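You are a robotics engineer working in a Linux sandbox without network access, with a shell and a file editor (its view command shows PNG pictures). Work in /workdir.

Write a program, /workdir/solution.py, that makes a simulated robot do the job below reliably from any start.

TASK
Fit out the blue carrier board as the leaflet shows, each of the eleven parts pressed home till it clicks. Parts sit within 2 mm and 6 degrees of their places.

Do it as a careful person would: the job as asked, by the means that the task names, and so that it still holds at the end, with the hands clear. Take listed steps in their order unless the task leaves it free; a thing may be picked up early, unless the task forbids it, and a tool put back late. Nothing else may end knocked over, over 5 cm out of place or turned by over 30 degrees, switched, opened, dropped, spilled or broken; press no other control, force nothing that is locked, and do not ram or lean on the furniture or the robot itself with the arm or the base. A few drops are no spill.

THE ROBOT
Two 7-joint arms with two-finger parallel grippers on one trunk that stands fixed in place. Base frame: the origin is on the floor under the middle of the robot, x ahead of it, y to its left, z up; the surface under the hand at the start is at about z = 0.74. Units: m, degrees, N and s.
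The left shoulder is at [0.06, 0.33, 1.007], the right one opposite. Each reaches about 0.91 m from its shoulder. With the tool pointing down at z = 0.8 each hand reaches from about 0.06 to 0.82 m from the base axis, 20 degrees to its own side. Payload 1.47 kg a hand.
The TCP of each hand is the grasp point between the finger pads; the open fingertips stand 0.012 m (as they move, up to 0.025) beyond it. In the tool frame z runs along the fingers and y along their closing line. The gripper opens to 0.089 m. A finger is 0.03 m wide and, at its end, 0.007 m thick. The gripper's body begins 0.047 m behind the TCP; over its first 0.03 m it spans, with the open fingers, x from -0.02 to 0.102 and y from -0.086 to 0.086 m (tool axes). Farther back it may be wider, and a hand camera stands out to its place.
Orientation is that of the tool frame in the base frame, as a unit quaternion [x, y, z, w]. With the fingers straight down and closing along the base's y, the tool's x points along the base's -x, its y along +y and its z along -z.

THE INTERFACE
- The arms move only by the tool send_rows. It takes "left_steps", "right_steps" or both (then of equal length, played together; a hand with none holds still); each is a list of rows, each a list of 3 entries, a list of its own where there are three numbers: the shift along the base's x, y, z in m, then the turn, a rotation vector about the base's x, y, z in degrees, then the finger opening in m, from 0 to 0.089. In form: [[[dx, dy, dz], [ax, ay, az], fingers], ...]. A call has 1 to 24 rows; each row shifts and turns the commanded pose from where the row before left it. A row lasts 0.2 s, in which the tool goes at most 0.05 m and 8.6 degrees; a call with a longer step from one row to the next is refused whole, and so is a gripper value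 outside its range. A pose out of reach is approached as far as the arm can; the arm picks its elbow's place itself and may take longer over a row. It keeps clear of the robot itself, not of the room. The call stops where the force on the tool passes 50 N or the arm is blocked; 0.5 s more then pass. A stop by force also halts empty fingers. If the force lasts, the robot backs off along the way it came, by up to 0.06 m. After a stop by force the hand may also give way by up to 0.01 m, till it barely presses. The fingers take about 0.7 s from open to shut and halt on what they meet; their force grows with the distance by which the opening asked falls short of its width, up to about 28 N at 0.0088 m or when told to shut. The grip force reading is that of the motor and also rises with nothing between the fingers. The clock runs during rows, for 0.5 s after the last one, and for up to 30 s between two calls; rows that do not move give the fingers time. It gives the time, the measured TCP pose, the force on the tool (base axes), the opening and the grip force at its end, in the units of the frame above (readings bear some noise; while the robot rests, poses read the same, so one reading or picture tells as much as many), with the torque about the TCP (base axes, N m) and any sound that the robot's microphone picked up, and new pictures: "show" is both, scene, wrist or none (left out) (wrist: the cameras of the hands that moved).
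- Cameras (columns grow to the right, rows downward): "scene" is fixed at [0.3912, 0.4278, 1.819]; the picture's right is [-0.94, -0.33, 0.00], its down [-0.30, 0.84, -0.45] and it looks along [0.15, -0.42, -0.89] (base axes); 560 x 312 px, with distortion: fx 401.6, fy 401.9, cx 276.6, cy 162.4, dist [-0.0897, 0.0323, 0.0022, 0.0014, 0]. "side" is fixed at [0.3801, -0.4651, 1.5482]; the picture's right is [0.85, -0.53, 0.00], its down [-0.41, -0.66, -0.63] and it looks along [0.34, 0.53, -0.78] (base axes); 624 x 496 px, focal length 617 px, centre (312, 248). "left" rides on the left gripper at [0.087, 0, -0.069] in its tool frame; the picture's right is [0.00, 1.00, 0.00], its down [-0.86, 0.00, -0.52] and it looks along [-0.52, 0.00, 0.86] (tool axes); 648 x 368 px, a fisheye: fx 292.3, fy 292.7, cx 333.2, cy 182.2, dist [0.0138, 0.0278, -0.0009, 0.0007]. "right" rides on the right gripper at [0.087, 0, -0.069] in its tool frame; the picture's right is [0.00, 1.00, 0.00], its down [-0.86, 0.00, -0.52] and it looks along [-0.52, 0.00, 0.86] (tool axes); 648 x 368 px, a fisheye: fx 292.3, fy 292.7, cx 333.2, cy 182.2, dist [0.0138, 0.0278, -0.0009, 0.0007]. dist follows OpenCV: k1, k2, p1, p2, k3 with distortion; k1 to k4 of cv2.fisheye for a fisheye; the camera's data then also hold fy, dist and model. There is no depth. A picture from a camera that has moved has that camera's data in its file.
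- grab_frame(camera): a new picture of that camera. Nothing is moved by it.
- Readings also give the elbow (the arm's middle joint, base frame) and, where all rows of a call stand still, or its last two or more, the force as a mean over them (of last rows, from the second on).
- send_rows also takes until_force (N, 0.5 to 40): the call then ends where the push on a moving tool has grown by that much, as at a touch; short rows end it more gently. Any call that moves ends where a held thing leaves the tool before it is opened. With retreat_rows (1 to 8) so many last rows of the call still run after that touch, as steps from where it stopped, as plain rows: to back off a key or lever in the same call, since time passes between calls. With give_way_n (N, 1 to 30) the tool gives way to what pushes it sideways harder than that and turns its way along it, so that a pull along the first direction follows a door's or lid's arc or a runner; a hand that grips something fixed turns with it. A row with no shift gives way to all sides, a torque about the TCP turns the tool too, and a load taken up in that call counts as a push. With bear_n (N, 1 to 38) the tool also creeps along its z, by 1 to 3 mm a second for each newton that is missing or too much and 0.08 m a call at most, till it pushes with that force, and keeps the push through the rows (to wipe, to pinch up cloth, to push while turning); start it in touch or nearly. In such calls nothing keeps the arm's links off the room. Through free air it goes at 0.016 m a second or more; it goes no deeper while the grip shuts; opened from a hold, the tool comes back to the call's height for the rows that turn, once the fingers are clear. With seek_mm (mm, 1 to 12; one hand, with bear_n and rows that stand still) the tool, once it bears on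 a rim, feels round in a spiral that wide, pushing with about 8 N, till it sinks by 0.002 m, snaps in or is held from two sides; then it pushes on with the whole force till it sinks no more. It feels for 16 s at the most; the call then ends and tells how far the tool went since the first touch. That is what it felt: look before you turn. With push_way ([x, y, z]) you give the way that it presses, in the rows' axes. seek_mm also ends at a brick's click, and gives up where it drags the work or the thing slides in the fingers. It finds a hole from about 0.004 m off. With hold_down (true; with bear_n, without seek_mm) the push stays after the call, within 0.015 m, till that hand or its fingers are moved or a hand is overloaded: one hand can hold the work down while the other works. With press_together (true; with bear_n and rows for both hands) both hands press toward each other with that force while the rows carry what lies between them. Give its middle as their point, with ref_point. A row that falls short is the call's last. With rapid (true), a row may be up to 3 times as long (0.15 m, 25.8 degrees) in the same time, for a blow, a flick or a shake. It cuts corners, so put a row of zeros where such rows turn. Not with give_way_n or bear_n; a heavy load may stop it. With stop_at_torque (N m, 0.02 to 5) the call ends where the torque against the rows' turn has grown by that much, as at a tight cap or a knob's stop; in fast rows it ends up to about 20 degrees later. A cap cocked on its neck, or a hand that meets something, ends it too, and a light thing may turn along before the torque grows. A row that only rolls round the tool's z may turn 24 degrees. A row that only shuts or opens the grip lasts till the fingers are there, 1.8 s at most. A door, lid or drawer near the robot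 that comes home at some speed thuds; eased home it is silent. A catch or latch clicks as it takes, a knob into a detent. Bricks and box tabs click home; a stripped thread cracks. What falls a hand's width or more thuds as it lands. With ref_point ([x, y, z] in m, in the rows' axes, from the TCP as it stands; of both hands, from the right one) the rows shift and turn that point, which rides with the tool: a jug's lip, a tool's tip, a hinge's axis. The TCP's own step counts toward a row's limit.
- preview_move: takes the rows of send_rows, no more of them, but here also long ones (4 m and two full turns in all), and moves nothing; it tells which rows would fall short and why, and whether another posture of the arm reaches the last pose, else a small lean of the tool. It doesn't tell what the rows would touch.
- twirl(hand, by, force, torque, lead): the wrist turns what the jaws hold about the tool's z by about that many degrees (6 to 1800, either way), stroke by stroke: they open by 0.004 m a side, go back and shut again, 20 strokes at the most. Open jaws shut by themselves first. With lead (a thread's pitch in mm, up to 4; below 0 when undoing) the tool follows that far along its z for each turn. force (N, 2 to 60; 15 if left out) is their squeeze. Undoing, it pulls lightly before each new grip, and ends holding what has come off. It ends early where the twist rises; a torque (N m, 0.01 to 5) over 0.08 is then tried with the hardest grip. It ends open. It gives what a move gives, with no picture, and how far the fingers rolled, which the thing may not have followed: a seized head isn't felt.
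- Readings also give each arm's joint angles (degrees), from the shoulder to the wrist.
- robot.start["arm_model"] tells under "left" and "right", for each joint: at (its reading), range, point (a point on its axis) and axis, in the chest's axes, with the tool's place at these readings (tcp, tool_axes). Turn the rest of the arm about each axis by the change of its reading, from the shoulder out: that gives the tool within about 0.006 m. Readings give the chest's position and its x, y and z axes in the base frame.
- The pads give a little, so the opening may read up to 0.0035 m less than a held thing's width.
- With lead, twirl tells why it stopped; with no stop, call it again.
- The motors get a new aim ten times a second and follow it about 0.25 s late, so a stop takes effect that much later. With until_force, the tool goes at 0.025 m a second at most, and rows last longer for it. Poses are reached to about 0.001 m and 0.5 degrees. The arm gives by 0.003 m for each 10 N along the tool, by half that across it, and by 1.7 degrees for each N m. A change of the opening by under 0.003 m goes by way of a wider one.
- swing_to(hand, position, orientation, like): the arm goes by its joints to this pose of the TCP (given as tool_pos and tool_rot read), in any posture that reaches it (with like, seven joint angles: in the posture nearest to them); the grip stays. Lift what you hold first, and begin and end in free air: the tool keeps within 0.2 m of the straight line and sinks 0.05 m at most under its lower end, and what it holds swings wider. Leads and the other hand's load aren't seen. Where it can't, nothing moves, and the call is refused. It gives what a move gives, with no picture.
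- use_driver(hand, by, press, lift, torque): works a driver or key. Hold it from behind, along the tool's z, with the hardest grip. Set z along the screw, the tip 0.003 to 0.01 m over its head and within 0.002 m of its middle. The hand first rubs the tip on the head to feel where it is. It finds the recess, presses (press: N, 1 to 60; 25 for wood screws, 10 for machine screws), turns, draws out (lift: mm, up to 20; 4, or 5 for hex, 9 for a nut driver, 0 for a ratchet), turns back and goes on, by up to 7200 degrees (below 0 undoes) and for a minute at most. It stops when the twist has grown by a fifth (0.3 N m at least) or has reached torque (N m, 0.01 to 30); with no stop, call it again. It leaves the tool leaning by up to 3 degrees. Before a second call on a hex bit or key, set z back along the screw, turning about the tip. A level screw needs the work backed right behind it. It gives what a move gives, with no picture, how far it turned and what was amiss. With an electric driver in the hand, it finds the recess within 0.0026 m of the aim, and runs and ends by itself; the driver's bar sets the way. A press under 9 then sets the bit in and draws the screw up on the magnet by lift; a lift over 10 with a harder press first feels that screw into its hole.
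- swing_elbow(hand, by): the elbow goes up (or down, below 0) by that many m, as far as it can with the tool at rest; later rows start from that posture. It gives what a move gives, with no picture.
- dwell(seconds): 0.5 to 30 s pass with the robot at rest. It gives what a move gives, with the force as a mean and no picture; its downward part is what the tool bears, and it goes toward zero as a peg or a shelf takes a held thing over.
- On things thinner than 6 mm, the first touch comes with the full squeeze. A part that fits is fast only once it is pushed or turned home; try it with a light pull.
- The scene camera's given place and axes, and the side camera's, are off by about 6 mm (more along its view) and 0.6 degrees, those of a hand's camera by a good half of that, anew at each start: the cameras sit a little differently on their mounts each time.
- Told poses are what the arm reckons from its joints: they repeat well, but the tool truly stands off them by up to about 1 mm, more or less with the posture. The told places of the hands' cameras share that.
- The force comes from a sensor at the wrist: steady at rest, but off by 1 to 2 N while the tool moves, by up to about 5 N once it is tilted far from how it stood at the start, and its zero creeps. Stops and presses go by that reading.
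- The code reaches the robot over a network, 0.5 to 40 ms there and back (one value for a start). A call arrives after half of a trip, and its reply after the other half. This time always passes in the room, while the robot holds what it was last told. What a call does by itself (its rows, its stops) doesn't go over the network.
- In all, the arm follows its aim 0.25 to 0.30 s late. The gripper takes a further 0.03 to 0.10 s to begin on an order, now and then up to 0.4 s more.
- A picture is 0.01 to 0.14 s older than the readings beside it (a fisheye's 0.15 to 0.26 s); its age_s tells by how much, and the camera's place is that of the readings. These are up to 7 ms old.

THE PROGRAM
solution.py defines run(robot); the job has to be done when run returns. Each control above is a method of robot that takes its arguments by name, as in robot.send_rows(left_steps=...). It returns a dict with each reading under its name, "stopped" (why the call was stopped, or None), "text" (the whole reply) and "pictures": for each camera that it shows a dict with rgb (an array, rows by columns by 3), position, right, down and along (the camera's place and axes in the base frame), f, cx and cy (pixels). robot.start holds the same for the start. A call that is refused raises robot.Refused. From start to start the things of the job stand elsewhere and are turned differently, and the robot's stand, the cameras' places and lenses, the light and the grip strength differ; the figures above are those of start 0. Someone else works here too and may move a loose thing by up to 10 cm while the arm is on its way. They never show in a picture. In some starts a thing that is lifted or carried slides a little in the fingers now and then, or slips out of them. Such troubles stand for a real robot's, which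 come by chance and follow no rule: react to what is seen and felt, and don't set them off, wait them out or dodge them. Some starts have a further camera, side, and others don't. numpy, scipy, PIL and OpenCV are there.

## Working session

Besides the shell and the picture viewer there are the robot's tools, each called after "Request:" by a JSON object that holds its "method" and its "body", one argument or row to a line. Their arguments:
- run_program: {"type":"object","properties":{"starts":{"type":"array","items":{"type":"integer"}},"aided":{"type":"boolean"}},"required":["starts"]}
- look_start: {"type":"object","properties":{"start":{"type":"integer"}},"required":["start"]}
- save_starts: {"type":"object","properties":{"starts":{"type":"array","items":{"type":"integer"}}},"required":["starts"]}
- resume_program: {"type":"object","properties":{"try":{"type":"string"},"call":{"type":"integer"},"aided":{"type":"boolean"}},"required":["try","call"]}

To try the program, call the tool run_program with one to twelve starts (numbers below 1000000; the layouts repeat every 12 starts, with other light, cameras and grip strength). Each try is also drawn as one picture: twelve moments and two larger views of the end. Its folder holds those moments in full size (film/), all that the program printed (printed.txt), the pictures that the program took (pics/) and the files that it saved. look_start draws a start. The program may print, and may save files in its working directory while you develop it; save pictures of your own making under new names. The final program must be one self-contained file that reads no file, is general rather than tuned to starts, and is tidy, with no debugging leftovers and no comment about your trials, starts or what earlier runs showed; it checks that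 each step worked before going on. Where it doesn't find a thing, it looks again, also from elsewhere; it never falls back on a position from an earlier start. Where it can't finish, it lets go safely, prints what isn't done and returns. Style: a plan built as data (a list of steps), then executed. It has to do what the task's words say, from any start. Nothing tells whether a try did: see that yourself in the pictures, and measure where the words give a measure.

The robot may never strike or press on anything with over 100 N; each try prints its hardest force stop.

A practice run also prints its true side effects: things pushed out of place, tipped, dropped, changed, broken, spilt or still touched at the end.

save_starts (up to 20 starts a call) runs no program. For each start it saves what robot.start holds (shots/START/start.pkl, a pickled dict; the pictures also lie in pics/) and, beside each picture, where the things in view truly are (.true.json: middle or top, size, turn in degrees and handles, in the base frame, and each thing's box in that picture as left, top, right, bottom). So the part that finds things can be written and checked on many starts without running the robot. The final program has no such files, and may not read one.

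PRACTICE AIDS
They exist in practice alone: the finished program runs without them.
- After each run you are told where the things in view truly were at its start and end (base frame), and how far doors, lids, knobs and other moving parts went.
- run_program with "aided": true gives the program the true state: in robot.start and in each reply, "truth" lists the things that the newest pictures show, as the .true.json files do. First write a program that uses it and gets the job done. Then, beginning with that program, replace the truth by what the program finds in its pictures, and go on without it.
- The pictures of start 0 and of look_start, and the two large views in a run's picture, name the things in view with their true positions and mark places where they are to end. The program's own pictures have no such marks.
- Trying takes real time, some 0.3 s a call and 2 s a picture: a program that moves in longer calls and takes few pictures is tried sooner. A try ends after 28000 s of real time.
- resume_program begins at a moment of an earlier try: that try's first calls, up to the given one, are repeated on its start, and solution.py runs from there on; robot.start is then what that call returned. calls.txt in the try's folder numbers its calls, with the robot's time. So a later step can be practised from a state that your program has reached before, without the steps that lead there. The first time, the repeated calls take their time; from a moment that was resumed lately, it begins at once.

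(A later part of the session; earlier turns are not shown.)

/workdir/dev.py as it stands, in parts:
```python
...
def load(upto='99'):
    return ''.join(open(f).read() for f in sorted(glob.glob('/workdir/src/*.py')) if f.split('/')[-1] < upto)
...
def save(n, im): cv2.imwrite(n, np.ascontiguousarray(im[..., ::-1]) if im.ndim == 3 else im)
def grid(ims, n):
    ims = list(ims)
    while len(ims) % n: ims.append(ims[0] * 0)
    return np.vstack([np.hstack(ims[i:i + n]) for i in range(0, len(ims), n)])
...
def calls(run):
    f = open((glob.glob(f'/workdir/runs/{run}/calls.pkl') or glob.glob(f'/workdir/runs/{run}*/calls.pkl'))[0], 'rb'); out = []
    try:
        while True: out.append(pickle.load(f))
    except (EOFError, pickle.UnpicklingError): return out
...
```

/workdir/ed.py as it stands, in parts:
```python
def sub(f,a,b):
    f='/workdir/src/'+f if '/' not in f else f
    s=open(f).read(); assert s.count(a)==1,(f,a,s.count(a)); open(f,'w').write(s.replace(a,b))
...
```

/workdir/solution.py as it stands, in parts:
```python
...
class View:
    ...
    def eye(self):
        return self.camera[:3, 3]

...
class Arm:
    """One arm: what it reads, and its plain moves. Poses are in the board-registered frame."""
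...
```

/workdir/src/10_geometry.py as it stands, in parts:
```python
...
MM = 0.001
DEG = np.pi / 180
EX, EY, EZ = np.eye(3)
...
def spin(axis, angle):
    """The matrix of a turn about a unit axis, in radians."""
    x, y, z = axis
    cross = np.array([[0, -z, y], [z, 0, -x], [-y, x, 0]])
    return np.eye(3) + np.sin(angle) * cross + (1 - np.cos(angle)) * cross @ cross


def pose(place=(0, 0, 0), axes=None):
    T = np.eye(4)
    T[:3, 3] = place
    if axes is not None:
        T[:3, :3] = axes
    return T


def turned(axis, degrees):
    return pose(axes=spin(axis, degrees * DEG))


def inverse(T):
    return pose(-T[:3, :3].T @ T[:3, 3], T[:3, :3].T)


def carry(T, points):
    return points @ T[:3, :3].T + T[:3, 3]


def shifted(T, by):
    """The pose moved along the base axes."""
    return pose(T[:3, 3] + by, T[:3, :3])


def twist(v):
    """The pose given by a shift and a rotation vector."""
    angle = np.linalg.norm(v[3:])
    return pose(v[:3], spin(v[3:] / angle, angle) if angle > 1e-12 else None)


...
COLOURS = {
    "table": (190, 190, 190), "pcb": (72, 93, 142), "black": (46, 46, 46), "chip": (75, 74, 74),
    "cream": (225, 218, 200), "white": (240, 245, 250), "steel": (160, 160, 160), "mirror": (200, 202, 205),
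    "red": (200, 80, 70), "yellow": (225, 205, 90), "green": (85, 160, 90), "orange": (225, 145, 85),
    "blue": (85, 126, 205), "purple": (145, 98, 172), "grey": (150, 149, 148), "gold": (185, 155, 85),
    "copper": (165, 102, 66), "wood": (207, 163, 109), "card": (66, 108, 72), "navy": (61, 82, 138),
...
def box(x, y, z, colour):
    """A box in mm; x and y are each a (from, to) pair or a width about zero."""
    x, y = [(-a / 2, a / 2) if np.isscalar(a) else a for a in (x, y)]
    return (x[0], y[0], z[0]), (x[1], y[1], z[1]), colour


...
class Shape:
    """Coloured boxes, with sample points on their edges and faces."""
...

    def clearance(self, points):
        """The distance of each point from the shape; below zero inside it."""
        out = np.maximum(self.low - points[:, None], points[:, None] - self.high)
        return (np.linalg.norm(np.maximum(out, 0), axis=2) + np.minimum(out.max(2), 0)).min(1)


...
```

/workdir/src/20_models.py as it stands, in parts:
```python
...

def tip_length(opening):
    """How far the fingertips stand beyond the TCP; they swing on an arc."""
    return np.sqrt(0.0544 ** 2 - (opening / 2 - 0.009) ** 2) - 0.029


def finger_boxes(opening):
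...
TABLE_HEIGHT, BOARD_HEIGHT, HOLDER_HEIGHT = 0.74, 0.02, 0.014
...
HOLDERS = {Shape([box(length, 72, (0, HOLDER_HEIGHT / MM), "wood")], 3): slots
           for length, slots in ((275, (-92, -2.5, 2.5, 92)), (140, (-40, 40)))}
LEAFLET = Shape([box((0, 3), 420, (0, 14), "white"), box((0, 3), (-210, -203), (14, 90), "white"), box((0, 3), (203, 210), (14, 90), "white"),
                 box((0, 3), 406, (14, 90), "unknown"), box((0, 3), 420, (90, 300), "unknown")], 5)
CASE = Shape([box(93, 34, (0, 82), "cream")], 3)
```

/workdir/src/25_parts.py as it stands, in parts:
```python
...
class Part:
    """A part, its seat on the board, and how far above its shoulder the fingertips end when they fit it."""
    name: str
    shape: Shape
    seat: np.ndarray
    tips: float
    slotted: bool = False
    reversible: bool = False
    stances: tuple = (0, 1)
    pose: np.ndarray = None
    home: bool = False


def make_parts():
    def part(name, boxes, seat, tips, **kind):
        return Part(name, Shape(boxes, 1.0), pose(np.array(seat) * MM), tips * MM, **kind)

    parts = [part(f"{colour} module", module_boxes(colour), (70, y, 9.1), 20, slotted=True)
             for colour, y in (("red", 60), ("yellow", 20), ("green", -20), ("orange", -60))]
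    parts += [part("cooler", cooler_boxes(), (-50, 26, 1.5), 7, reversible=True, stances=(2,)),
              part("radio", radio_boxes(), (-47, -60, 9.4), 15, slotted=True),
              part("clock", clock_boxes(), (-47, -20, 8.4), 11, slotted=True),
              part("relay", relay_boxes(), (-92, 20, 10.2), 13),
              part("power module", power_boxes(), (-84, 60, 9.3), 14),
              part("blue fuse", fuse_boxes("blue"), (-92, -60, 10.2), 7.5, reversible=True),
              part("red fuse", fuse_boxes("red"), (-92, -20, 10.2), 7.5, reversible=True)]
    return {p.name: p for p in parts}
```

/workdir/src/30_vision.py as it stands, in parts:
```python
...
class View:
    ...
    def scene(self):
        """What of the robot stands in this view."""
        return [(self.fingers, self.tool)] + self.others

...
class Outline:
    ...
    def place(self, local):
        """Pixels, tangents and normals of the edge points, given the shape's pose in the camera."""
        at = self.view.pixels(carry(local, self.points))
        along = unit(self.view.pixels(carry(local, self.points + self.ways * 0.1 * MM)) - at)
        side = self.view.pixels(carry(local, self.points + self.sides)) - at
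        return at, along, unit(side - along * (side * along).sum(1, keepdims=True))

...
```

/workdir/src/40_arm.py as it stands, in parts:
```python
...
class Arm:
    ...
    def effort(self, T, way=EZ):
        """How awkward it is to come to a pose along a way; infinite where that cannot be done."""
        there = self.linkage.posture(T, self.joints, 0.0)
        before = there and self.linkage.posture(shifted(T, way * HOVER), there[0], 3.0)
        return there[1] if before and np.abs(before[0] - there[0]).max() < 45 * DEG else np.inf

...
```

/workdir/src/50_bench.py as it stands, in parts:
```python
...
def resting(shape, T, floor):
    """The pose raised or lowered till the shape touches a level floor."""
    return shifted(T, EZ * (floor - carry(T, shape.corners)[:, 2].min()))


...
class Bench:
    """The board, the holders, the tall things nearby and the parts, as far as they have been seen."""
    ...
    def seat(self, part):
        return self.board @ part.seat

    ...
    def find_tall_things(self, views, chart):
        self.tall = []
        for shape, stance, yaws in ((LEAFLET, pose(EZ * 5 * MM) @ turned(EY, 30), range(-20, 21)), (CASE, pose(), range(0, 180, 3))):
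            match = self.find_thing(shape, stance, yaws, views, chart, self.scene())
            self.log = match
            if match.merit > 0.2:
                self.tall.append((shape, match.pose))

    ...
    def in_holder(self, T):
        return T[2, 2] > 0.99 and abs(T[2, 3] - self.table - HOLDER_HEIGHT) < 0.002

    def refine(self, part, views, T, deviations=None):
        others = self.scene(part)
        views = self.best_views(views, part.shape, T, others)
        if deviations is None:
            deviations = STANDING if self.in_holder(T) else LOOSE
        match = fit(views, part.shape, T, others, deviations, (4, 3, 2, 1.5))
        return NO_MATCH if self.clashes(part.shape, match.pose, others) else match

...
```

```bash
cd /workdir && cat dev.py dev_tail.py build.sh ed.py t_find.py t_all.sh exp_survey.py
```

```text
import glob, pickle, sys, time, json
def load(upto='99'):
    return ''.join(open(f).read() for f in sorted(glob.glob('/workdir/src/*.py')) if f.split('/')[-1] < upto)
exec(compile(load(), 'src', 'exec'))
np.set_printoptions(precision=4, suppress=True, linewidth=170)
def save(n, im): cv2.imwrite(n, np.ascontiguousarray(im[..., ::-1]) if im.ndim == 3 else im)
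def grid(ims, n):
    ims = list(ims)
    while len(ims) % n: ims.append(ims[0] * 0)
    return np.vstack([np.hstack(ims[i:i + n]) for i in range(0, len(ims), n)])
def overlay(v, items, centre=None, half=None, size=400, scene=None, gamma=0.75, dots=True):
    """items: (shape,T); crop about a world point with half-size in m"""
    if centre is None: o = np.zeros(2); k = size / 648; sh = (size, int(368 * k))
    else:
        c = v.project(np.array(centre)); h = half / np.linalg.norm(v.eye - centre) * 292; o = c - h; k = size / (2 * h); sh = (size, size)
    im = cv2.warpAffine(v.image, np.array([[k, 0, -k * o[0]], [0, k, -k * o[1]]]), sh, flags=cv2.INTER_CUBIC)
    im = (255 * (im.clip(0, 255) / 255) ** gamma).astype(np.uint8)
    for s, T in items if dots else []:
        ol = Outline(v, s, T, [x for x in (v.scene if scene is None else scene) if x[0] is not s])
        for p in (v.project(carry(T, ol.points)) - o) * k:
            cv2.circle(im, (int(p[0] * 16), int(p[1] * 16)), 16, (0, 255, 255), -1, cv2.LINE_AA, 4)
    return im
def refit_faces(obs, boxes, step, keyf=None, fixed=(), reach=2.0, prior=0.5):
    """obs: list of (view, T, scene); every distinct (axis, value, group) is one unknown; returns shifts in mm"""
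    S = Shape(boxes, step); keys = {}; rows = []; rhs = []; W = []
    for v, T, scene in obs:
        ol = Outline(v, S, T, scene)
        if len(ol.points) < 4: continue
        loc = inverse(v.camera) @ T; ol.measure(loc, reach); e = ol.misfit(loc)
        J = [(ol.misfit(loc @ pose(a * 1e-5)) - e) * 100 for a in np.eye(3)]
        P = ol.points[:, None]
        on = (np.isclose(P, S.low, atol=1e-7) | np.isclose(P, S.high, atol=1e-7)) & (ol.ways[:, None] < .5)
        within = ((P > S.low - 1e-7) & (P < S.high + 1e-7)).all(2)
        bi = ((on.sum(2) == 2) & within).argmax(1)
        for n in range(len(e)):
            r = {}
            for a in range(3):
                if ol.ways[n, a] < .5:
                    k = ('xyz'[a], round(ol.points[n, a] * 1000, 2), keyf(bi[n]) if keyf and a < 2 else '')
                    if k[:2] not in fixed: r[keys.setdefault(k, len(keys))] = J[a][n]
            rows.append(r); rhs.append(e[n]); W.append(ol.weights[n])
    A = np.zeros((len(rows), len(keys)), np.float32)
    for i, r in enumerate(rows):
        for k, x in r.items(): A[i, k] = x
    e = np.array(rhs); W = np.array(W); x = np.zeros(len(keys))
    for _ in range(8):
        w = W / (1 + ((e + A @ x) / 0.5) ** 2)
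        x = -np.linalg.solve(A.T @ (A * w[:, None]) + np.eye(len(x)) / prior ** 2, A.T @ (w * e))
    return {k: (round(k[1] + x[i], 2), int((A[:, i] != 0) @ w)) for k, i in keys.items()}, np.median(np.abs(e + A @ x))
def show_faces(res, mn=8):
    G = {}
    for k, v in sorted(res[0].items(), key=lambda kv: (str(kv[0][2]), kv[0][0], kv[0][1])):
        if v[1] >= mn: G.setdefault((k[2], k[0]), []).append(f'{k[1]:g}>{v[0]:g}')
    for k, v in G.items(): print(k, ' '.join(v))
    print('median residual', res[1])
def calls(run):
    f = open((glob.glob(f'/workdir/runs/{run}/calls.pkl') or glob.glob(f'/workdir/runs/{run}*/calls.pkl'))[0], 'rb'); out = []
    try:
        while True: out.append(pickle.load(f))
    except (EOFError, pickle.UnpicklingError): return out
def truth(s):
    T = {}
    for f in glob.glob(f'/workdir/shots/{s}/pics/*.true.json'):
        for t in json.load(open(f))['things']: T[t['name']] = t
    return T
def fit_pose(views, S, T, dev=spread(3,6), reaches=(8,5,3,2,1.5), rounds=2, scene=None):
    for r in range(rounds):
        ols=[Outline(v,S,T,v.scene+(scene or [])) for v in views]; C=[inverse(v.camera) for v in views]
        p=adjust(ols,lambda p:[c@nudged(T,p) for c in C],np.zeros(6),dev,reaches if r==0 else reaches[-2:])
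        T=nudged(T,p)
    s=sum(o.support(c@T) for o,c in zip(ols,C))
    return T,s[0]/s[1]
def best_pose(views,S,t,lying,scene=None):
    out=[]
    for k in range(4):
        for f in ((1,-1) if lying else (0,)):
            R=spin(EZ,(t['yaw']+90*k)*DEG)@spin(EX,f*90*DEG)
            T=pose(np.array(t['centre'])-R@S.middle,R)
            out.append(fit_pose(views,S,T,scene=scene)+(k,f))
    return sorted(out,key=lambda o:-o[1])
def views_of(run):
    C=calls(run); M={'left':Lens(),'right':Lens()}; vs=[]; last=C[0][2]
    for i,c in enumerate(C):
        if c[0]=='grab_frame':
            side=c[1]['camera']; v=View(c[2]['pictures'][side],last[side+'_grip_width'],M[side]); v.side=side; v.call=i
            v.reading=pose(last[side+'_tool_pos'],Rotation.from_quat(last[side+'_tool_rot']).as_matrix()); vs.append(v)
        elif isinstance(c[2],dict) and 'left_tool_pos' in c[2]: last=c[2]
    return vs
def survey(s): return views_of(f'00[67]_start{s}')
def true_of(T,name):
    k={'cooler':'copper chip cooler','radio':'purple radio stick','clock':'clock card','relay':'grey relay'}.get(name,name.replace(' module',' node module') if name!='power module' else name)
    return T.get(k)
def all_truth(s):
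    T=truth(s)
    for c in calls(f'00[67]_start{s}'):
        for t in c[2].get('truth',[]): T[t['name']]=t
    return T
def bench_of(s):
    L,offs,B,table,H=pickle.load(open('/workdir/cal_all.pkl','rb'))[s]; vs=survey(s); b=Bench(); b.board,b.table,b.holders=B,table,dict(zip(HOLDERS,H))
    for v,o in zip(vs,offs): v.offset=o; v.lens.mount,v.lens.frame=L[v.side=='right']
    return b,vs


# ======================= development hooks
import pickle as _pickle
class Recorder:
    def __init__(s, robot):
        s._r = robot; s.start = robot.start; s.Refused = robot.Refused; s.n = 0
        s._f = open('calls.pkl', 'wb'); _pickle.dump(('start', {}, robot.start), s._f)
    def __getattr__(s, name):
        def call(**kw):
            try: out = getattr(s._r, name)(**kw)
            except s.Refused as e:
                _pickle.dump((name, kw, str(e)), s._f); print('REFUSED', name, e); raise
            s.n += 1
            _pickle.dump((name, kw, out), s._f); s._f.flush()
            extra = [l for l in out['text'].split('\n') if not l.startswith(('t:', 'left_', 'right_', 'chest', 'taken', 'left joints', 'right joints', '[{', 'stopped in row')) and l]
            if extra: print(f'   #{s.n} {name}:', ' | '.join(extra)[:330])
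            return out
        return call
#!/bin/bash
# build.sh [extra files]: src + extras -> solution.py
cd /workdir; cat src/*.py "$@" > solution.py; python3 -m py_compile solution.py && wc -l solution.py
def sub(f,a,b):
    f='/workdir/src/'+f if '/' not in f else f
    s=open(f).read(); assert s.count(a)==1,(f,a,s.count(a)); open(f,'w').write(s.replace(a,b))
def cut(f,a,b,new):
    f='/workdir/src/'+f if '/' not in f else f
    s=open(f).read(); i=s.index(a); j=s.index(b,i) if b else len(s); open(f,'w').write(s[:i]+new+s[j:])
exec(open('/workdir/dev.py').read())
for s in map(int,sys.argv[1:]):
    b,vs=bench_of(s); T=all_truth(s); t=time.time()
    ch=Chart(vs,b.scene()[:1],b.board[:3,3],0.56,2.5*MM); b.find_holders(vs,ch); b.find_tall_things(vs,ch)
    line=f'{s}: {round(time.time()-t)}s {[np.round((p[:2,3]-b.board[:2,3])*1e3).tolist() for _,p in b.tall]} {b.log.merit:.2f}'
    ch=Chart(vs,b.scene(),(0.57,b.board[1,3]),np.array([0.32,0.34]),1.25*MM)
    for p in b.parts.values():
        m=b.find(p,vs,ch); p.pose=m.pose; c=np.array(true_of(T,p.name)['centre'])
        err=np.linalg.norm(carry(m.pose,p.shape.middle)-c)*1e3 if m.merit else 999
        line+=f' | {p.name[:3]}{p.name[-1]} {"!!" if err>2.7 or p.slotted and m.pose[0,0]<0 and p.name!="radio" else ""}{err:.1f} {m.merit:.2f}'
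    print(line,round(time.time()-t,1))
    pickle.dump(({k:p.pose for k,p in b.parts.items()},[(sh is LEAFLET,p) for sh,p in b.tall]),open(f'ref/found{s}.pkl','wb'))
(python3 $1 0 1 2 3 4 5 > /tmp/o1 2>&1 &  python3 $1 6 7 8 9 10 11 > /tmp/o2 2>&1; wait; cat /tmp/o1 /tmp/o2)
BOARDS = {0:(0.627,0.004),1:(0.642,-0.04),2:(0.6,-0.01),3:(0.586,0.013),4:(0.59,0.072),5:(0.59,-0.09),6:(0.588,-0.045),7:(0.583,0.012),8:(0.587,-0.039),9:(0.59,-0.04),10:(0.592,-0.04),11:(0.594,-0.037)}
RED = {0:(0.761,0.15),1:(0.78,0.092),2:(0.729,0.15),3:(0.707,0.166),4:(0.72,0.197),5:(0.717,0.053),6:(0.717,0.11),7:(0.694,0.162),8:(0.717,0.103),9:(0.702,0.103),10:(0.709,0.095)}
SURVEY = [(-0.22, 0.13, 0, 0), (0.04, 0.14, 0, 5), (-0.02, 0.03, 90, 0), (0.14, 0.06, 180, 20), (-0.07, 0.19, 270, 0)]
def run(robot):
    robot = Recorder(robot)
    T = {t['name']: t for t in robot.start['truth']}
    lay = min(RED, key=lambda k: np.hypot(*(np.array(RED[k]) - T['red node module']['centre'][:2])))
    B = np.array(BOARDS[lay])
    mounts = {'left': np.zeros(6), 'right': np.zeros(6)}
    arms = [Arm(robot, s, mounts) for s in ('left', 'right')]
    def go(a, G):
        r = a.linkage.posture(G, a.joints)
        if r is None: print('unreachable', a.side, G[:3, 3]); return False
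        t = a.reply['t']; far = np.abs(r[0] - a.joints).max() > 110 * DEG
        a.swing(G, r[0]) if far else a.move(G)
        print(a.side, far, np.round(r[0] / DEG), np.round(a.joints / DEG), np.round(gap(a.tool, G), 4), round(a.reply['t'] - t, 1))
        return True
    go(arms[1], aimed((0.33, -0.36, 0.98), -90))
    for a in arms:
        go(a, aimed((0.45, a.sign * 0.10, 0.95))); a.look()
        for dx, dy, yaw, lean in SURVEY:
            G = aimed((0, 0, 0), a.sign * yaw, lean)
            G = shifted(G, np.r_[B + [dx, a.sign * dy], 0.945] - (G @ CAMERA)[:3, 3])
            if go(a, G): a.look()
        go(a, aimed((0.33, a.sign * 0.36, 0.98), a.sign * 180))
```

View /workdir/start0/pics/000_side.png

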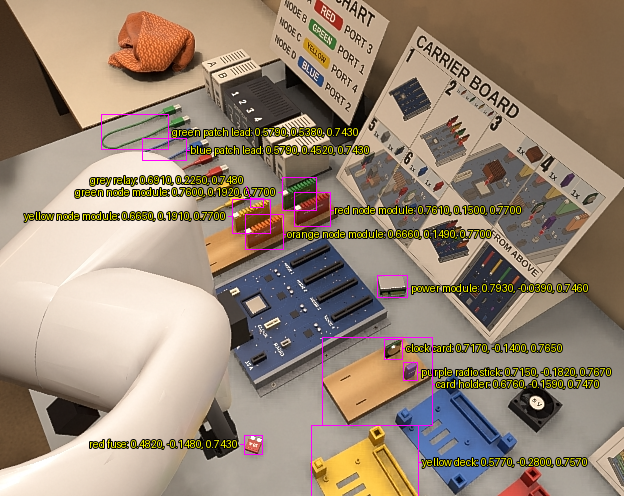

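```bash
cd /workdir && cat exp_common.py exp2.py k8.py | cut -c1-220 | head -120; ls runs; ls runs/012_start8 | head; cat runs/012_start8/calls.txt | head -30
```

```text
def setup(robot):
    global L,R,rob
    rob = robot = Recorder(robot)
    L,R = [Arm(robot, s, M8) for s in ('left', 'right')]
    for a in (L,R): a.bias=BIAS[a.side].copy(); a.grip=min(a.opening,0.089)
    R.camera_bias[:3]=CB
    return L,R
def go(a, G):
    r = a.linkage.posture(G, a.joints)
    if r is None: print('unreachable', a.side, G[:3, 3]); return False
    s=a.swing(G, r[0]) if np.abs(r[0] - a.joints).max() > 60 * DEG else a.move(G)
    if s or gap(a.tool,G)[0]>0.003: print('go',a.side,s,gap(a.tool,G))
def st(a,tag=''):
    print(tag,a.side,np.round(a.tool[:3,3]*1e3,1),np.round(a.force,1),np.round(a.reply[a.side+'_torque'],2),a.opening,a.reply[a.side+'_grasp_force'])
def flat(T,lying=False):
    if lying:
        z=unit(T[:3,2]*[1,1,0]); y=EZ*np.sign(T[2,1]); return pose(T[:3,3],np.column_stack([np.cross(y,z),y,z]))
    return pose(T[:3,3],spin(EZ,np.arctan2(T[1,0],T[0,0])))
def run(robot):
    L,R=setup(robot); L.grip=0; R.grip=0.03
    G=pose((0,0,0.009+tip_length(0.006)),spin(EZ,np.pi)@DOWN)
    S=B8@pose((-0.092,-0.02,0.0102))@G
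    for d in [(0,-2),(0,-1.3),(0,-0.6),(0,0),(0,0.7),(0,1.4),(0,2.2),(0,3)]:
        o=np.r_[d,0]*MM
        L.move(shifted(S,o+0.030*EZ)); L.move(shifted(S,o+0.011*EZ),step=0.01); out=[]
        for f in (2,5):
            s=L.send([np.zeros(6)]*5,bear_n=f,hold_down=True); out.append(np.round((L.tool[:3,3]-S[:3,3])*1e3,1).tolist())
        L.look(); print(d,out,np.round(L.force,1))
    L.move(shifted(S,0.030*EZ)); L.move(shifted(S,0.011*EZ+0.0005*EY),step=0.01); L.send([np.zeros(6)]*8,bear_n=18); L.look(); st(L)
    L.fingers(0.02); L.look()
P8={'red fuse':np.array([[-0.85295, -0.01541, 0.52177, 0.4083], [0.52146, -0.07027, 0.85038, -0.14442], [0.02356, 0.99741, 0.06797, 0.74177], [0.0, 0.0, 0.0, 1.0]]),'blue fuse':np.array([[0.24398, -0.00978, 0.96973, 0.38
B8=np.array([[1.0, -0.00071, -0.00049, 0.58676], [0.00071, 1.0, -0.00172, -0.03976], [0.00049, 0.00172, 1.0, 0.75987], [0.0, 0.0, 0.0, 1.0]])
M8={'left':np.array([0.00113, 0.00353, -0.00217, 0.00259, -0.00434, 0.00281]),'right':np.array([-0.00117, -0.00042, 0.00499, -0.00401, 0.00692, -0.00281])}
BIAS={'left':np.array([-0.00033, -0.00021, 0.00015, 0.00071, -0.00111, 0.00159]),'right':np.array([-0.00025, -0.00022, 0.00101, 0.00068, -0.00127, 0.00161])}
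CB=np.array([-0.00075, -0.00155, 0.00037])
002_start0
004_start8
005_start8
006_start1
006_start2
007_start0
007_start10
007_start11
007_start3
007_start4
007_start5
007_start6
007_start7
007_start8
007_start9
008_start8
009_start8
010_start8
011_start8
012_start8
calls.pkl
calls.txt
film
film.png
pics
printed.txt
solution.py
1 2.4 s swing_to
2 6.4 s swing_to
3 7.3 s send_rows
4 9.1 s send_rows
5 9.8 s send_rows
6 11.2 s send_rows
7 12.2 s dwell
8 12.2 s grab_frame
9 13.6 s send_rows
10 15.3 s send_rows
11 16.3 s dwell
12 16.3 s grab_frame
13 18.9 s send_rows
14 19.8 s send_rows
15 20.6 s send_rows
16 21.6 s dwell
17 21.6 s grab_frame
18 22.4 s send_rows
19 24.0 s send_rows
20 24.7 s send_rows
21 25.6 s send_rows
22 26.3 s send_rows
23 27.1 s send_rows
24 27.8 s send_rows
25 28.6 s send_rows
26 29.3 s send_rows
27 30.0 s send_rows
28 30.8 s send_rows
29 31.5 s send_rows
30 32.3 s send_rows
```

```bash
cd /workdir && cat >> dev.py <<'EOF'
def full_bench(s):
    L,offs,B,table,H=pickle.load(open('/workdir/cal_all.pkl','rb'))[s]; b=Bench(); b.board,b.table,b.holders=B,table,dict(zip(HOLDERS,H))
    P,tall=pickle.load(open(f'/workdir/ref/found{s}.pkl','rb')); b.tall=[(LEAFLET if l else CASE,T) for l,T in tall]
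    for k,T in P.items(): b.parts[k].pose=T
    return b
def topview(items,centre=(0.62,0),k=800,size=(420,520),label=''):
    im=np.full((size[0],size[1],3),200,np.uint8); cols=list(COLOURS.values()); polys=[]
    for s,T in items:
        for c,p in zip(carry(T,s.corners).reshape(-1,8,3),s.paint): polys.append((c[:,2].max(),c,cols[p]))
    for _,c,col in sorted(polys,key=lambda e:e[0]):
        q=np.column_stack([size[1]/2-(c[:,1]-centre[1])*k,size[0]/2-(c[:,0]-centre[0])*k])
        cv2.fillConvexPoly(im,cv2.convexHull((q*16).astype(np.int32)),col,cv2.LINE_AA,4)
    cv2.putText(im,label,(5,20),0,0.6,(0,0,0),2); return im
EOF
cat > /tmp/a.py <<'EOF'
exec(open('/workdir/dev.py').read())
ims=[]
for s in range(12):
    b=full_bench(s); ims.append(topview(b.scene(),label=str(s),size=(440,500)))
    print(s,np.round(b.board[:3,3],3),' '.join(f"{k[:3]}{k[-1]}({p.pose[0,3]:.3f},{p.pose[1,3]:.3f},pins{np.degrees(np.arctan2(-p.pose[1,2],-p.pose[0,2])):.0f},tilt{np.degrees(np.arccos(abs(p.pose[2,1]))):.0f})" for k,p in b.parts.items() if not p.slotted and k!='cooler'))
save('/workdir/v/lay.png',grid(ims,4))
EOF
python3 /tmp/a.py
```

```text
0 [0.637 0.011 0.76 ] rely(0.687,0.218,pins-118,tilt3) powe(0.788,-0.049,pins-116,tilt3) blue(0.478,0.032,pins128,tilt2) rede(0.485,-0.145,pins40,tilt1)
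1 [ 0.637 -0.04   0.759] rely(0.481,-0.007,pins-45,tilt1) powe(0.486,-0.093,pins-168,tilt2) blue(0.551,-0.185,pins57,tilt1) rede(0.449,-0.221,pins180,tilt5)
2 [0.587 0.01  0.759] rely(0.410,-0.038,pins60,tilt3) powe(0.444,0.104,pins41,tilt1) blue(0.522,0.111,pins-93,tilt14) rede(0.500,-0.169,pins-94,tilt2)
3 [0.587 0.01  0.759] rely(0.403,0.132,pins68,tilt2) powe(0.742,0.027,pins-129,tilt3) blue(0.451,0.118,pins-21,tilt1) rede(0.414,-0.105,pins92,tilt1)
4 [0.587 0.06  0.759] rely(0.736,0.043,pins-21,tilt2) powe(0.414,0.117,pins2,tilt6) blue(0.451,0.031,pins176,tilt2) rede(0.713,0.005,pins153,tilt2)
5 [ 0.587 -0.09   0.759] rely(0.352,-0.022,pins-79,tilt2) powe(0.585,0.012,pins-90,tilt28) blue(0.742,-0.079,pins-29,tilt3) rede(0.392,-0.255,pins-157,tilt4)
6 [ 0.587 -0.04   0.759] rely(0.723,0.031,pins-148,tilt1) powe(0.419,0.058,pins82,tilt2) blue(0.388,-0.261,pins-46,tilt4) rede(0.382,-0.217,pins-82,tilt8)
7 [0.587 0.01  0.759] rely(0.426,0.084,pins170,tilt2) powe(0.749,0.050,pins-26,tilt0) blue(0.747,-0.082,pins-120,tilt2) rede(0.457,-0.029,pins-127,tilt3)
8 [ 0.587 -0.039  0.759] rely(0.443,0.018,pins-51,tilt1) powe(0.420,0.116,pins-71,tilt3) blue(0.383,-0.083,pins167,tilt3) rede(0.409,-0.144,pins-121,tilt4)
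9 [ 0.587 -0.04   0.759] rely(0.395,0.002,pins131,tilt7) powe(0.391,-0.067,pins-174,tilt1) blue(0.731,-0.204,pins-84,tilt2) rede(0.735,-0.133,pins70,tilt2)
10 [ 0.587 -0.04   0.759] rely(0.397,-0.066,pins119,tilt2) powe(0.413,0.061,pins-162,tilt1) blue(0.742,-0.240,pins-141,tilt3) rede(0.552,-0.230,pins52,tilt1)
11 [ 0.587 -0.039  0.759] rely(0.427,0.060,pins-33,tilt5) powe(0.669,0.185,pins-75,tilt23) blue(0.770,-0.070,pins-58,tilt2) rede(0.410,-0.005,pins-170,tilt2)
```

View /workdir/v/lay.png

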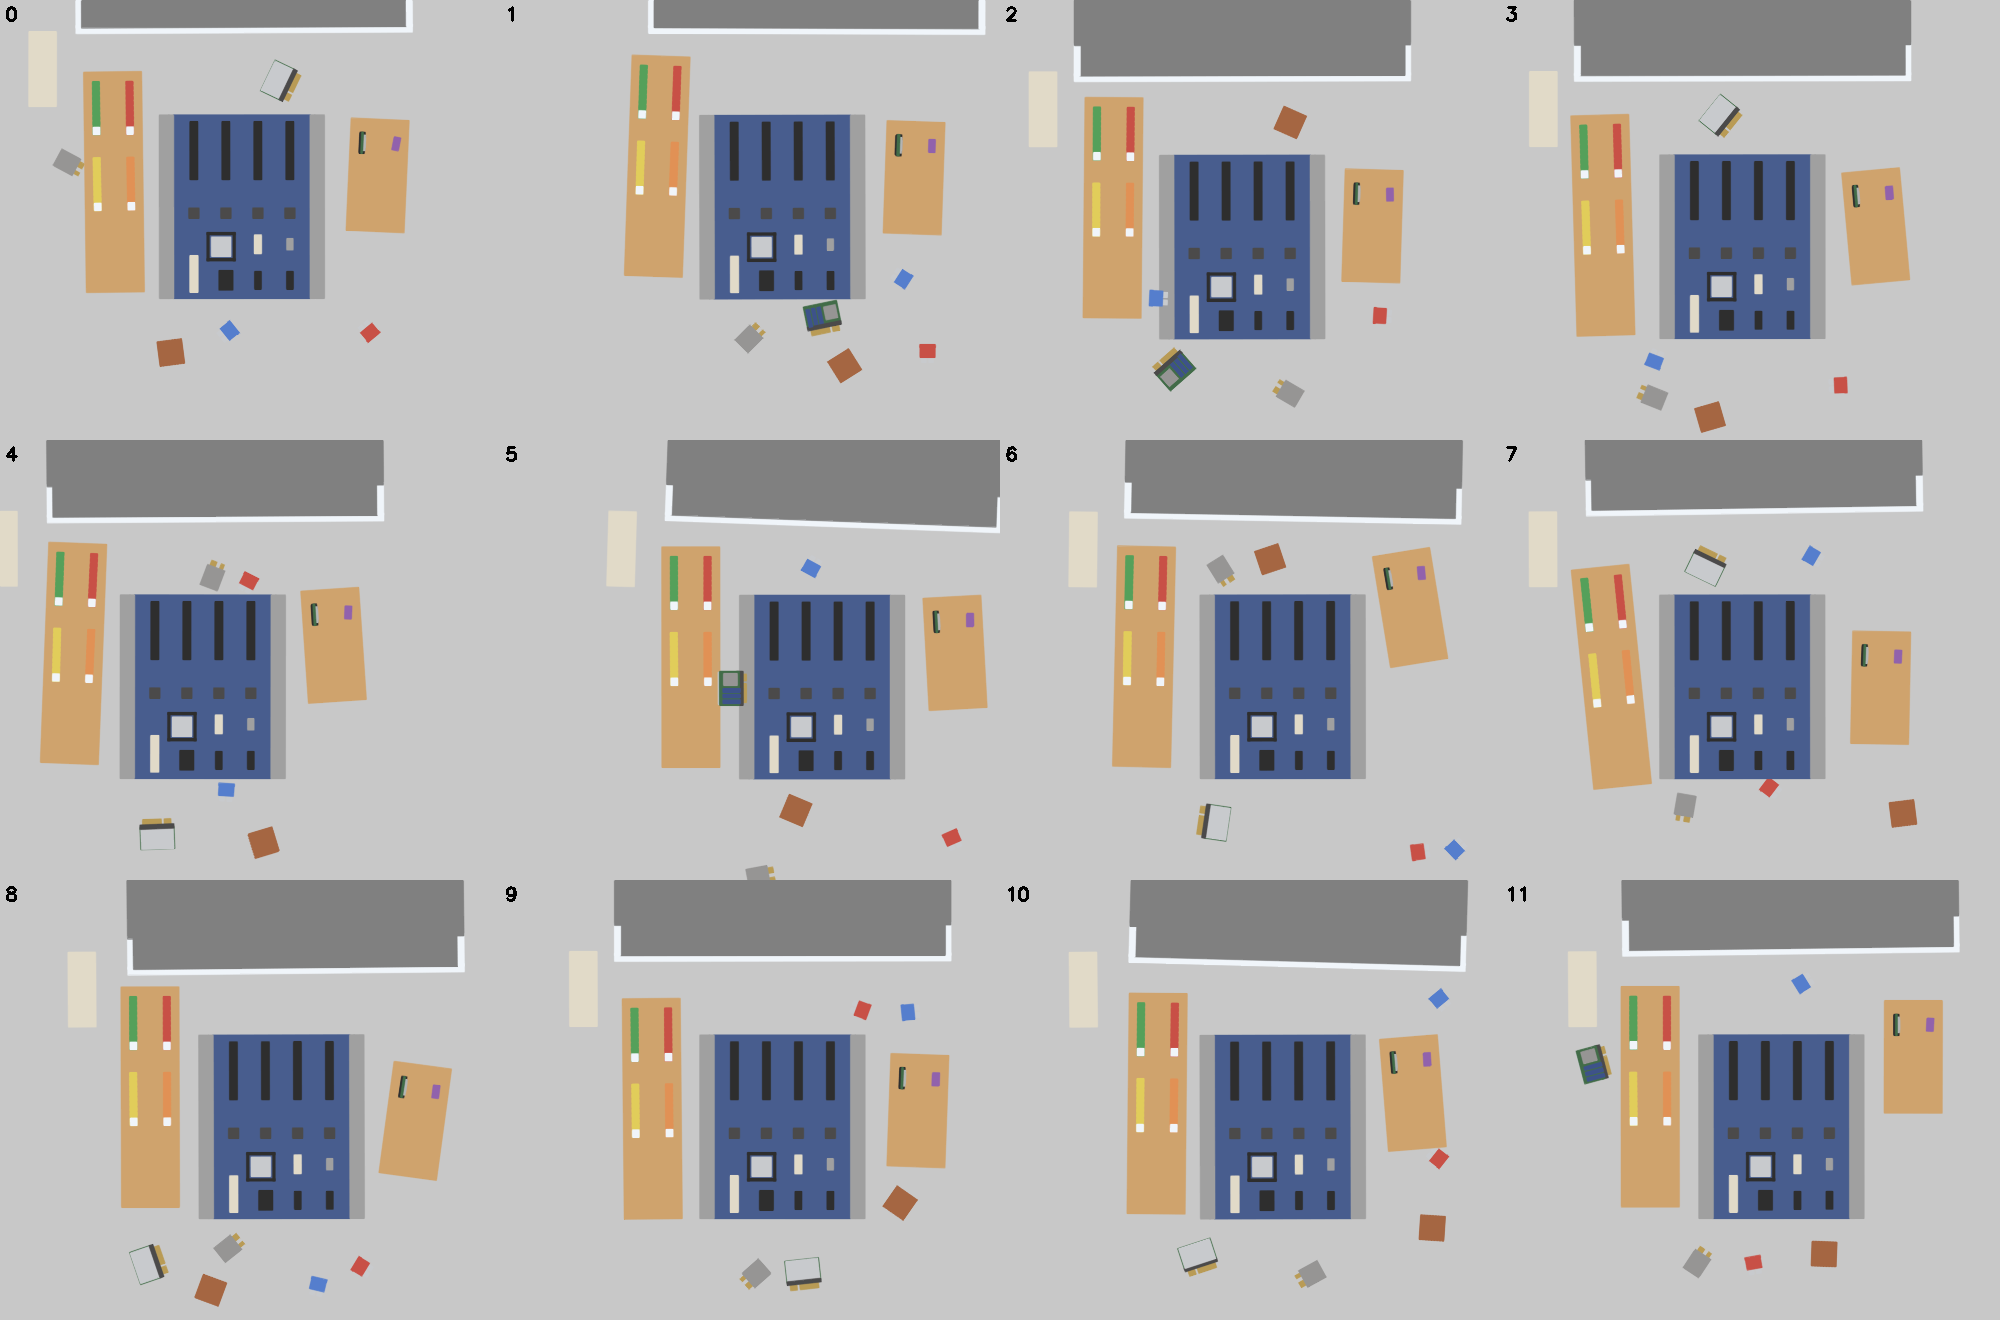

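```bash
cd /workdir && cat > src/55_grips.py <<'EOF'
# ---------------------------------------------------------------- choosing grips

@dataclass
class Grip:
    """The tool's pose and the way that the hand comes in by, both in the frame of the part."""
    tool: np.ndarray
    way: np.ndarray
    width: float
    opening: float
    cost: float
    arm: Arm = None


def hand_room(width, opening):
    """The room that a hand needs while its fingers close from an opening to a width."""
    swept = [(np.minimum(a[0], b[0]), np.maximum(a[1], b[1])) for a, b in zip(finger_boxes(width), finger_boxes(opening))]
    swept += [np.array(b[:2]) for b in PALM]
    return Shape([(low - margin, high + margin, "unknown") for low, high in swept
                  for margin in [1.0 if high[2] > 0 else 3.0]], 0)


def skyline(scene, centre, reach=0.13, cell=2.5 * MM):
    """The highest points of a scene round a place."""
    points = np.concatenate([carry(T, np.r_[shape.corners, shape.edges, shape.faces]) for shape, T in scene])
    points = points[np.linalg.norm(points[:, :2] - centre[:2], axis=1) < reach]
    points = points[np.argsort(-points[:, 2])]
    return points[np.unique(np.floor(points[:, :2] / cell), axis=0, return_index=True)[1]]


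def tool_axes(closing, up, lean=0.0, skew=0.0):
    """A hand that comes from above, closes along one axis, and is leant about that axis or skewed about the other."""
    return spin(up, skew * DEG) @ spin(closing, lean * DEG) @ np.column_stack([np.cross(up, closing), closing, -up])


class Site:
    """A part at some pose with what stands round it, and the grips that leave the hand free there."""

    def __init__(self, part, T, scene, table):
        self.part, self.pose, self.table = part, T, table
        self.points = carry(inverse(T), skyline(scene, T[:3, 3]))
        axis = np.abs(T[2, :3]).argmax()
        self.up = np.eye(3)[axis] * np.sign(T[2, axis])
        self.level = [sign * e for e in np.delete(np.eye(3), axis, 0) for sign in (1, -1)]

    def grip(self, axes, way, slide, play, floor, points):
        """The deepest grip with the tool slid along its x, and the patch of the part that the pads then cover."""
        shape, body = self.part.shape, self.part.body
        tool = pose(body.middle + axes[:, 0] * slide, axes)
        local = carry(inverse(tool), shape.edges)
        between_pads = local[np.abs(local[:, 0]) < 16 * MM, 1]
        if len(between_pads) < 2 or np.ptp(between_pads) + 2 * play > WIDE_OPEN:
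            return None, None
        width, tool = np.ptp(between_pads), tool @ pose(EY * (between_pads.min() + between_pads.max()) / 2)
        room = hand_room(width, width + 2 * play)
        corners = carry(tool, room.corners)
        depth = min(room.headroom(carry(inverse(tool), points), way @ axes),
                    ((corners @ self.up).min() - floor) / (way @ self.up),
                    (carry(self.pose, corners)[:, 2].min() - self.table) / (self.pose[2, :3] @ way))
        tool = shifted(tool, -way * depth)
        face = carry(inverse(tool), self.part.sections[np.abs(axes[:, 1]).argmax()])
        patch = face[(np.abs(face[:, 0]) < 14.5 * MM) & (face[:, 2] < tip_length(width) - 0.5 * MM)]
        return Grip(tool, way, width, width + 2 * play, 0.0), carry(tool, patch)

    def best(self, arms, aims, floor, judge, goals=(), points=None):
        """The cheapest grip that an arm reaches here and at one of the goals; an aim is (cost, axes, way)."""
        best, points = None, self.points if points is None else points
        for cost, axes, way in sorted(aims, key=lambda aim: aim[0]):
            if best and cost > best.cost:
                break
            rough = pose(self.part.body.middle - axes[:, 2] * 0.02, axes)
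            if min(arm.effort(self.pose @ rough, self.pose[:3, :3] @ way) for arm in arms) == np.inf:
                continue
            grips = []
            for slide, play in itertools.product(np.arange(-27, 28, 1.5) * MM, (7 * MM, 4 * MM, 2 * MM)):
                if judge(pose(self.part.body.middle + axes[:, 0] * slide, axes), None) < np.inf:
                    grip, patch = self.grip(axes, way, slide, play, floor, points)
                    if grip and len(patch) >= 12:
                        grip.cost = cost + judge(grip.tool, patch) + 2 * MM / play + 30 / len(patch)
                        grips.append(grip)
            if not grips:
                continue
            grip = min(grips, key=lambda g: g.cost)
            efforts = [arm.effort(self.pose @ grip.tool, self.pose[:3, :3] @ way)
                       + min((arm.effort(goal @ grip.tool) for goal in goals), default=0.0) for arm in arms]
            grip.cost, grip.arm = grip.cost + 0.5 * min(efforts), arms[int(np.argmin(efforts))]
            if grip.cost < (best.cost if best else np.inf):
                best = grip
        return best

    def fitting_grip(self, arms, seat, scene):
        """A grip from above on the part's flat faces, by which it can be pressed into its seat."""
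        def judge(tool, patch):
            return 0.0 if patch is None else 200 * np.linalg.norm(patch[:, :2].mean(0) - self.part.body.middle[:2])

        if self.pose[2, 2] < 0.9:
            return None
        extent = np.ptp(self.part.body.bounds, axis=0)
        aims = [((lean / 20) ** 2, tool_axes(closing, EZ, lean), EZ) for closing in self.level
                for lean in range(-32, 33, 8) if extent @ np.abs(closing) < extent[:2].min() + 2 * MM]
        points = np.r_[self.points, carry(inverse(seat), skyline(scene, seat[:3, 3]))]
        return self.best(arms, aims, self.part.tips, judge, self.part.alike(seat), points)

    def giving_grip(self, arms):
        """A square grip on a part that lies, with the camera toward its contacts and its top left for the other hand."""
        def judge(tool, patch):
            narrow = np.ptp(self.part.body.bounds, axis=0) @ np.abs(tool[:3, 1]) < 40 * MM
            if narrow and tool[2, 3] + 15 * MM > self.part.tips - 1.9 * MM:
                return np.inf
            return 0.0 if patch is None else 60 * abs(patch[:, 2].mean() - self.part.body.middle[2] + 3 * MM)

        if self.up[2]:
            return None
        return self.best(arms, [(0.0, tool_axes(np.cross(-EZ, self.up), self.up), self.up)], self.underside, judge)

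    def any_grip(self, arms, leans=(0, 15, -15, 30, -30, 45, -45)):
        """A grip that serves to move the part to a better place."""
        def judge(tool, patch):
            return 0.0 if patch is None else 60 * np.linalg.norm(np.cross(patch.mean(0) - self.part.body.middle, self.up))

        aims = [((lean / 30) ** 2 + (skew / 15) ** 2 + 0.7 * abs(closing[2]), axes, -axes[:, 2])
                for closing in self.level for lean in leans for skew in (0, 12, -12, 24, -24)
                for axes in [tool_axes(closing, self.up, lean, skew)]]
        return self.best(arms, aims, self.underside, judge)

    @property
    def underside(self):
        return (self.part.body.corners @ self.up).min()


EOF
python3 - <<'EOF'
exec(open('/workdir/ed.py').read())
sub('10_geometry.py','''    def clearance(self, points):''','''    def headroom(self, points, way):
        """How far points can go along a way till the first enters the shape; below zero if it has gone too far."""
        scale = 1 / np.where(np.abs(way) < 1e-9, 1e-9, way)
        near, far = -np.inf, np.inf
        for axis in range(3):
            a, b = (np.subtract.outer(side[:, axis], points[:, axis]) * scale[axis] for side in (self.low, self.high))
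            near, far = np.maximum(near, np.minimum(a, b)), np.minimum(far, np.maximum(a, b))
        return near[near < far].min(initial=np.inf)

    def clearance(self, points):''')
sub('20_models.py','''

def tip_length(''','''PALM = [box((-25, 35), 106, (-170, -45), "unknown"), box((-58, -25), 80, (-170, -78), "unknown"),
        box((35, 102), 64, (-110, -47), "unknown")]


def tip_length(''')
sub('25_parts.py','''    home: bool = False
''','''    home: bool = False

    def __post_init__(self):
        low, high = np.maximum(self.shape.bounds[0], [-1, -1, 0]), self.shape.bounds[1]
        self.body = Shape([(low / MM, high / MM, "unknown")], 0)
        ticks = [np.arange(a + 0.5 * MM, b, MM) for a, b in zip(low, high)]
        self.sections = [np.array(list(itertools.product(*ticks[:k], [self.body.middle[k]], *ticks[k + 1:]))) for k in range(3)]

    def alike(self, T):
        """The poses that come to the same as this one."""
        return [T, T @ turned(EZ, 180)] if self.reversible else [T]
''')
sub('25_parts.py','(-47, -60, 9.4), 15, slotted=True)','(-47, -60, 9.4), 15, slotted=True, reversible=True)')
sub('25_parts.py','(70, y, 9.1), 20, slotted=True)','(70, y, 9.1), 15, slotted=True)')
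sub('50_bench.py','''            self.log = match
''','')
sub('50_bench.py','''    def refine(self, part''','''    def settled(self, part, T):
        """The pose laid flat on the table or stood upright in its holder, if it nearly is so."""
        axis = np.abs(T[2, :3]).argmax()
        up = T[:3, axis] * np.sign(T[2, axis])
        middle = pose(carry(T, part.body.middle))
        flat = middle @ twist(np.r_[0, 0, 0, np.cross(up, EZ) * np.arccos(min(1.0, up[2])) / (np.hypot(*up[:2]) + 1e-12)]) @ inverse(middle) @ T
        if self.in_holder(T):
            return shifted(flat, EZ * (self.table + HOLDER_HEIGHT - flat[2, 3]))
        lying = resting(part.shape, flat, self.table)
        return lying if up[2] > np.cos(10 * DEG) and abs(lying[2, 3] - flat[2, 3]) < 2.5 * MM else T

    def refine(self, part''')
EOF
sed -i 's/ {b.log.merit:.2f}//' t_find.py
cat > t_grip.py <<'EOF'
exec(open('/workdir/dev.py').read())
class R: pass
def describe(g,T):
    if g is None: return None
    W=T@g.tool; return f'{g.arm.side[0]} cost {g.cost:.1f} close {"xyz"[np.abs(g.tool[:3,1]).argmax()]} skew {np.degrees(np.arccos(np.abs(g.tool[:3,1]).max())):.0f} tilt {np.degrees(np.arccos(-W[2,2])):.0f} camyaw {np.degrees(np.arctan2(-W[1,0],-W[0,0])):.0f} w {g.width*1e3:.0f}/{g.opening*1e3:.0f} tcp {np.round(g.tool[:3,3]*1e3,1)}'
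for s in map(int,sys.argv[1:]):
    b=full_bench(s); r=R(); r.start=calls(f'00[67]_start{s}')[0][2]; arms=[Arm(r,x) for x in ('left','right')]
    for p in b.parts.values(): p.pose=b.settled(p,p.pose)
    first={p:b.scene(p) for p in b.parts.values()}
    for p in b.parts.values():
        t=time.time(); S=Site(p,p.pose,b.scene(p),b.table)
        g=S.fitting_grip(arms,b.seat(p),b.scene(p)) or S.giving_grip(arms); kind='   '
        if g is None: g=Site(p,p.pose,first[p],b.table).any_grip(arms); kind='ANY'
        if kind=='ANY' or g.cost>2.5 or s==8: print(s,f'{p.name:14}',kind,describe(g,p.pose),round(time.time()-t,1),flush=True)
        p.pose=b.seat(p)
EOF
time python3 t_grip.py 8 0
```

```text
8 red module         l cost 0.4 close y skew 0 tilt 0 camyaw -180 w 8/22 tcp [ 0.1  0.  41.4] 1.1
8 yellow module      l cost 0.4 close y skew 0 tilt 0 camyaw -179 w 8/22 tcp [ 0.1  0.  41.4] 1.4
8 green module       l cost 0.5 close y skew 0 tilt 8 camyaw -180 w 8/22 tcp [-1.3  0.  47.5] 1.0
8 orange module      r cost 0.5 close y skew 0 tilt 8 camyaw -180 w 8/22 tcp [-1.3  0.  43.3] 1.5
8 cooler             l cost 0.5 close y skew 0 tilt 0 camyaw 70 w 30/44 tcp [ 0.   0.  34.1] 2.5
8 radio              r cost 0.5 close y skew 0 tilt 0 camyaw 173 w 8/22 tcp [ 6.   0.  41.4] 1.1
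8 clock              r cost 0.4 close y skew 0 tilt 0 camyaw 171 w 7/21 tcp [-1.5 -0.4 37.4] 1.4
8 relay              l cost 3.0 close x skew 0 tilt 0 camyaw 129 w 23/27 tcp [ 0.  30.6 -5.1] 0.0
8 power module       r cost 0.4 close x skew 0 tilt 0 camyaw 109 w 42/56 tcp [ 0.  18.6 10.5] 0.1
8 blue fuse          l cost 2.3 close x skew 0 tilt 0 camyaw -13 w 18/32 tcp [  0.   23.4 -10.5] 0.0
8 red fuse           l cost 2.3 close x skew 0 tilt nan camyaw 59 w 18/32 tcp [  0.  -23.4 -10.5] 0.0
0 relay          ANY l cost 0.6 close x skew 0 tilt 0 camyaw 62 w 23/37 tcp [ 0.  25.6 19. ] 0.6
0 power module   ANY r cost 1.8 close x skew 0 tilt 30 camyaw -116 w 42/56 tcp [ 0.  23.2 11.6] 0.7/workdir/t_grip.py:5: RuntimeWarning: invalid value encountered in arccos
  W=T@g.tool; return f'{g.arm.side[0]} cost {g.cost:.1f} close {"xyz"[np.abs(g.tool[:3,1]).argmax()]} skew {np.degrees(np.arccos(np.abs(g.tool[:3,1]).max())):.0f} tilt {np.degrees(np.arccos(-W[2,2])):.0f} camyaw {np.degrees(np.arctan2(-W[1,0],-W[0,0])):.0f} w {g.width*1e3:.0f}/{g.opening*1e3:.0f} tcp {np.round(g.tool[:3,3]*1e3,1)}'

real	0m18.352s
user	0m14.921s
sys	0m3.461s
```

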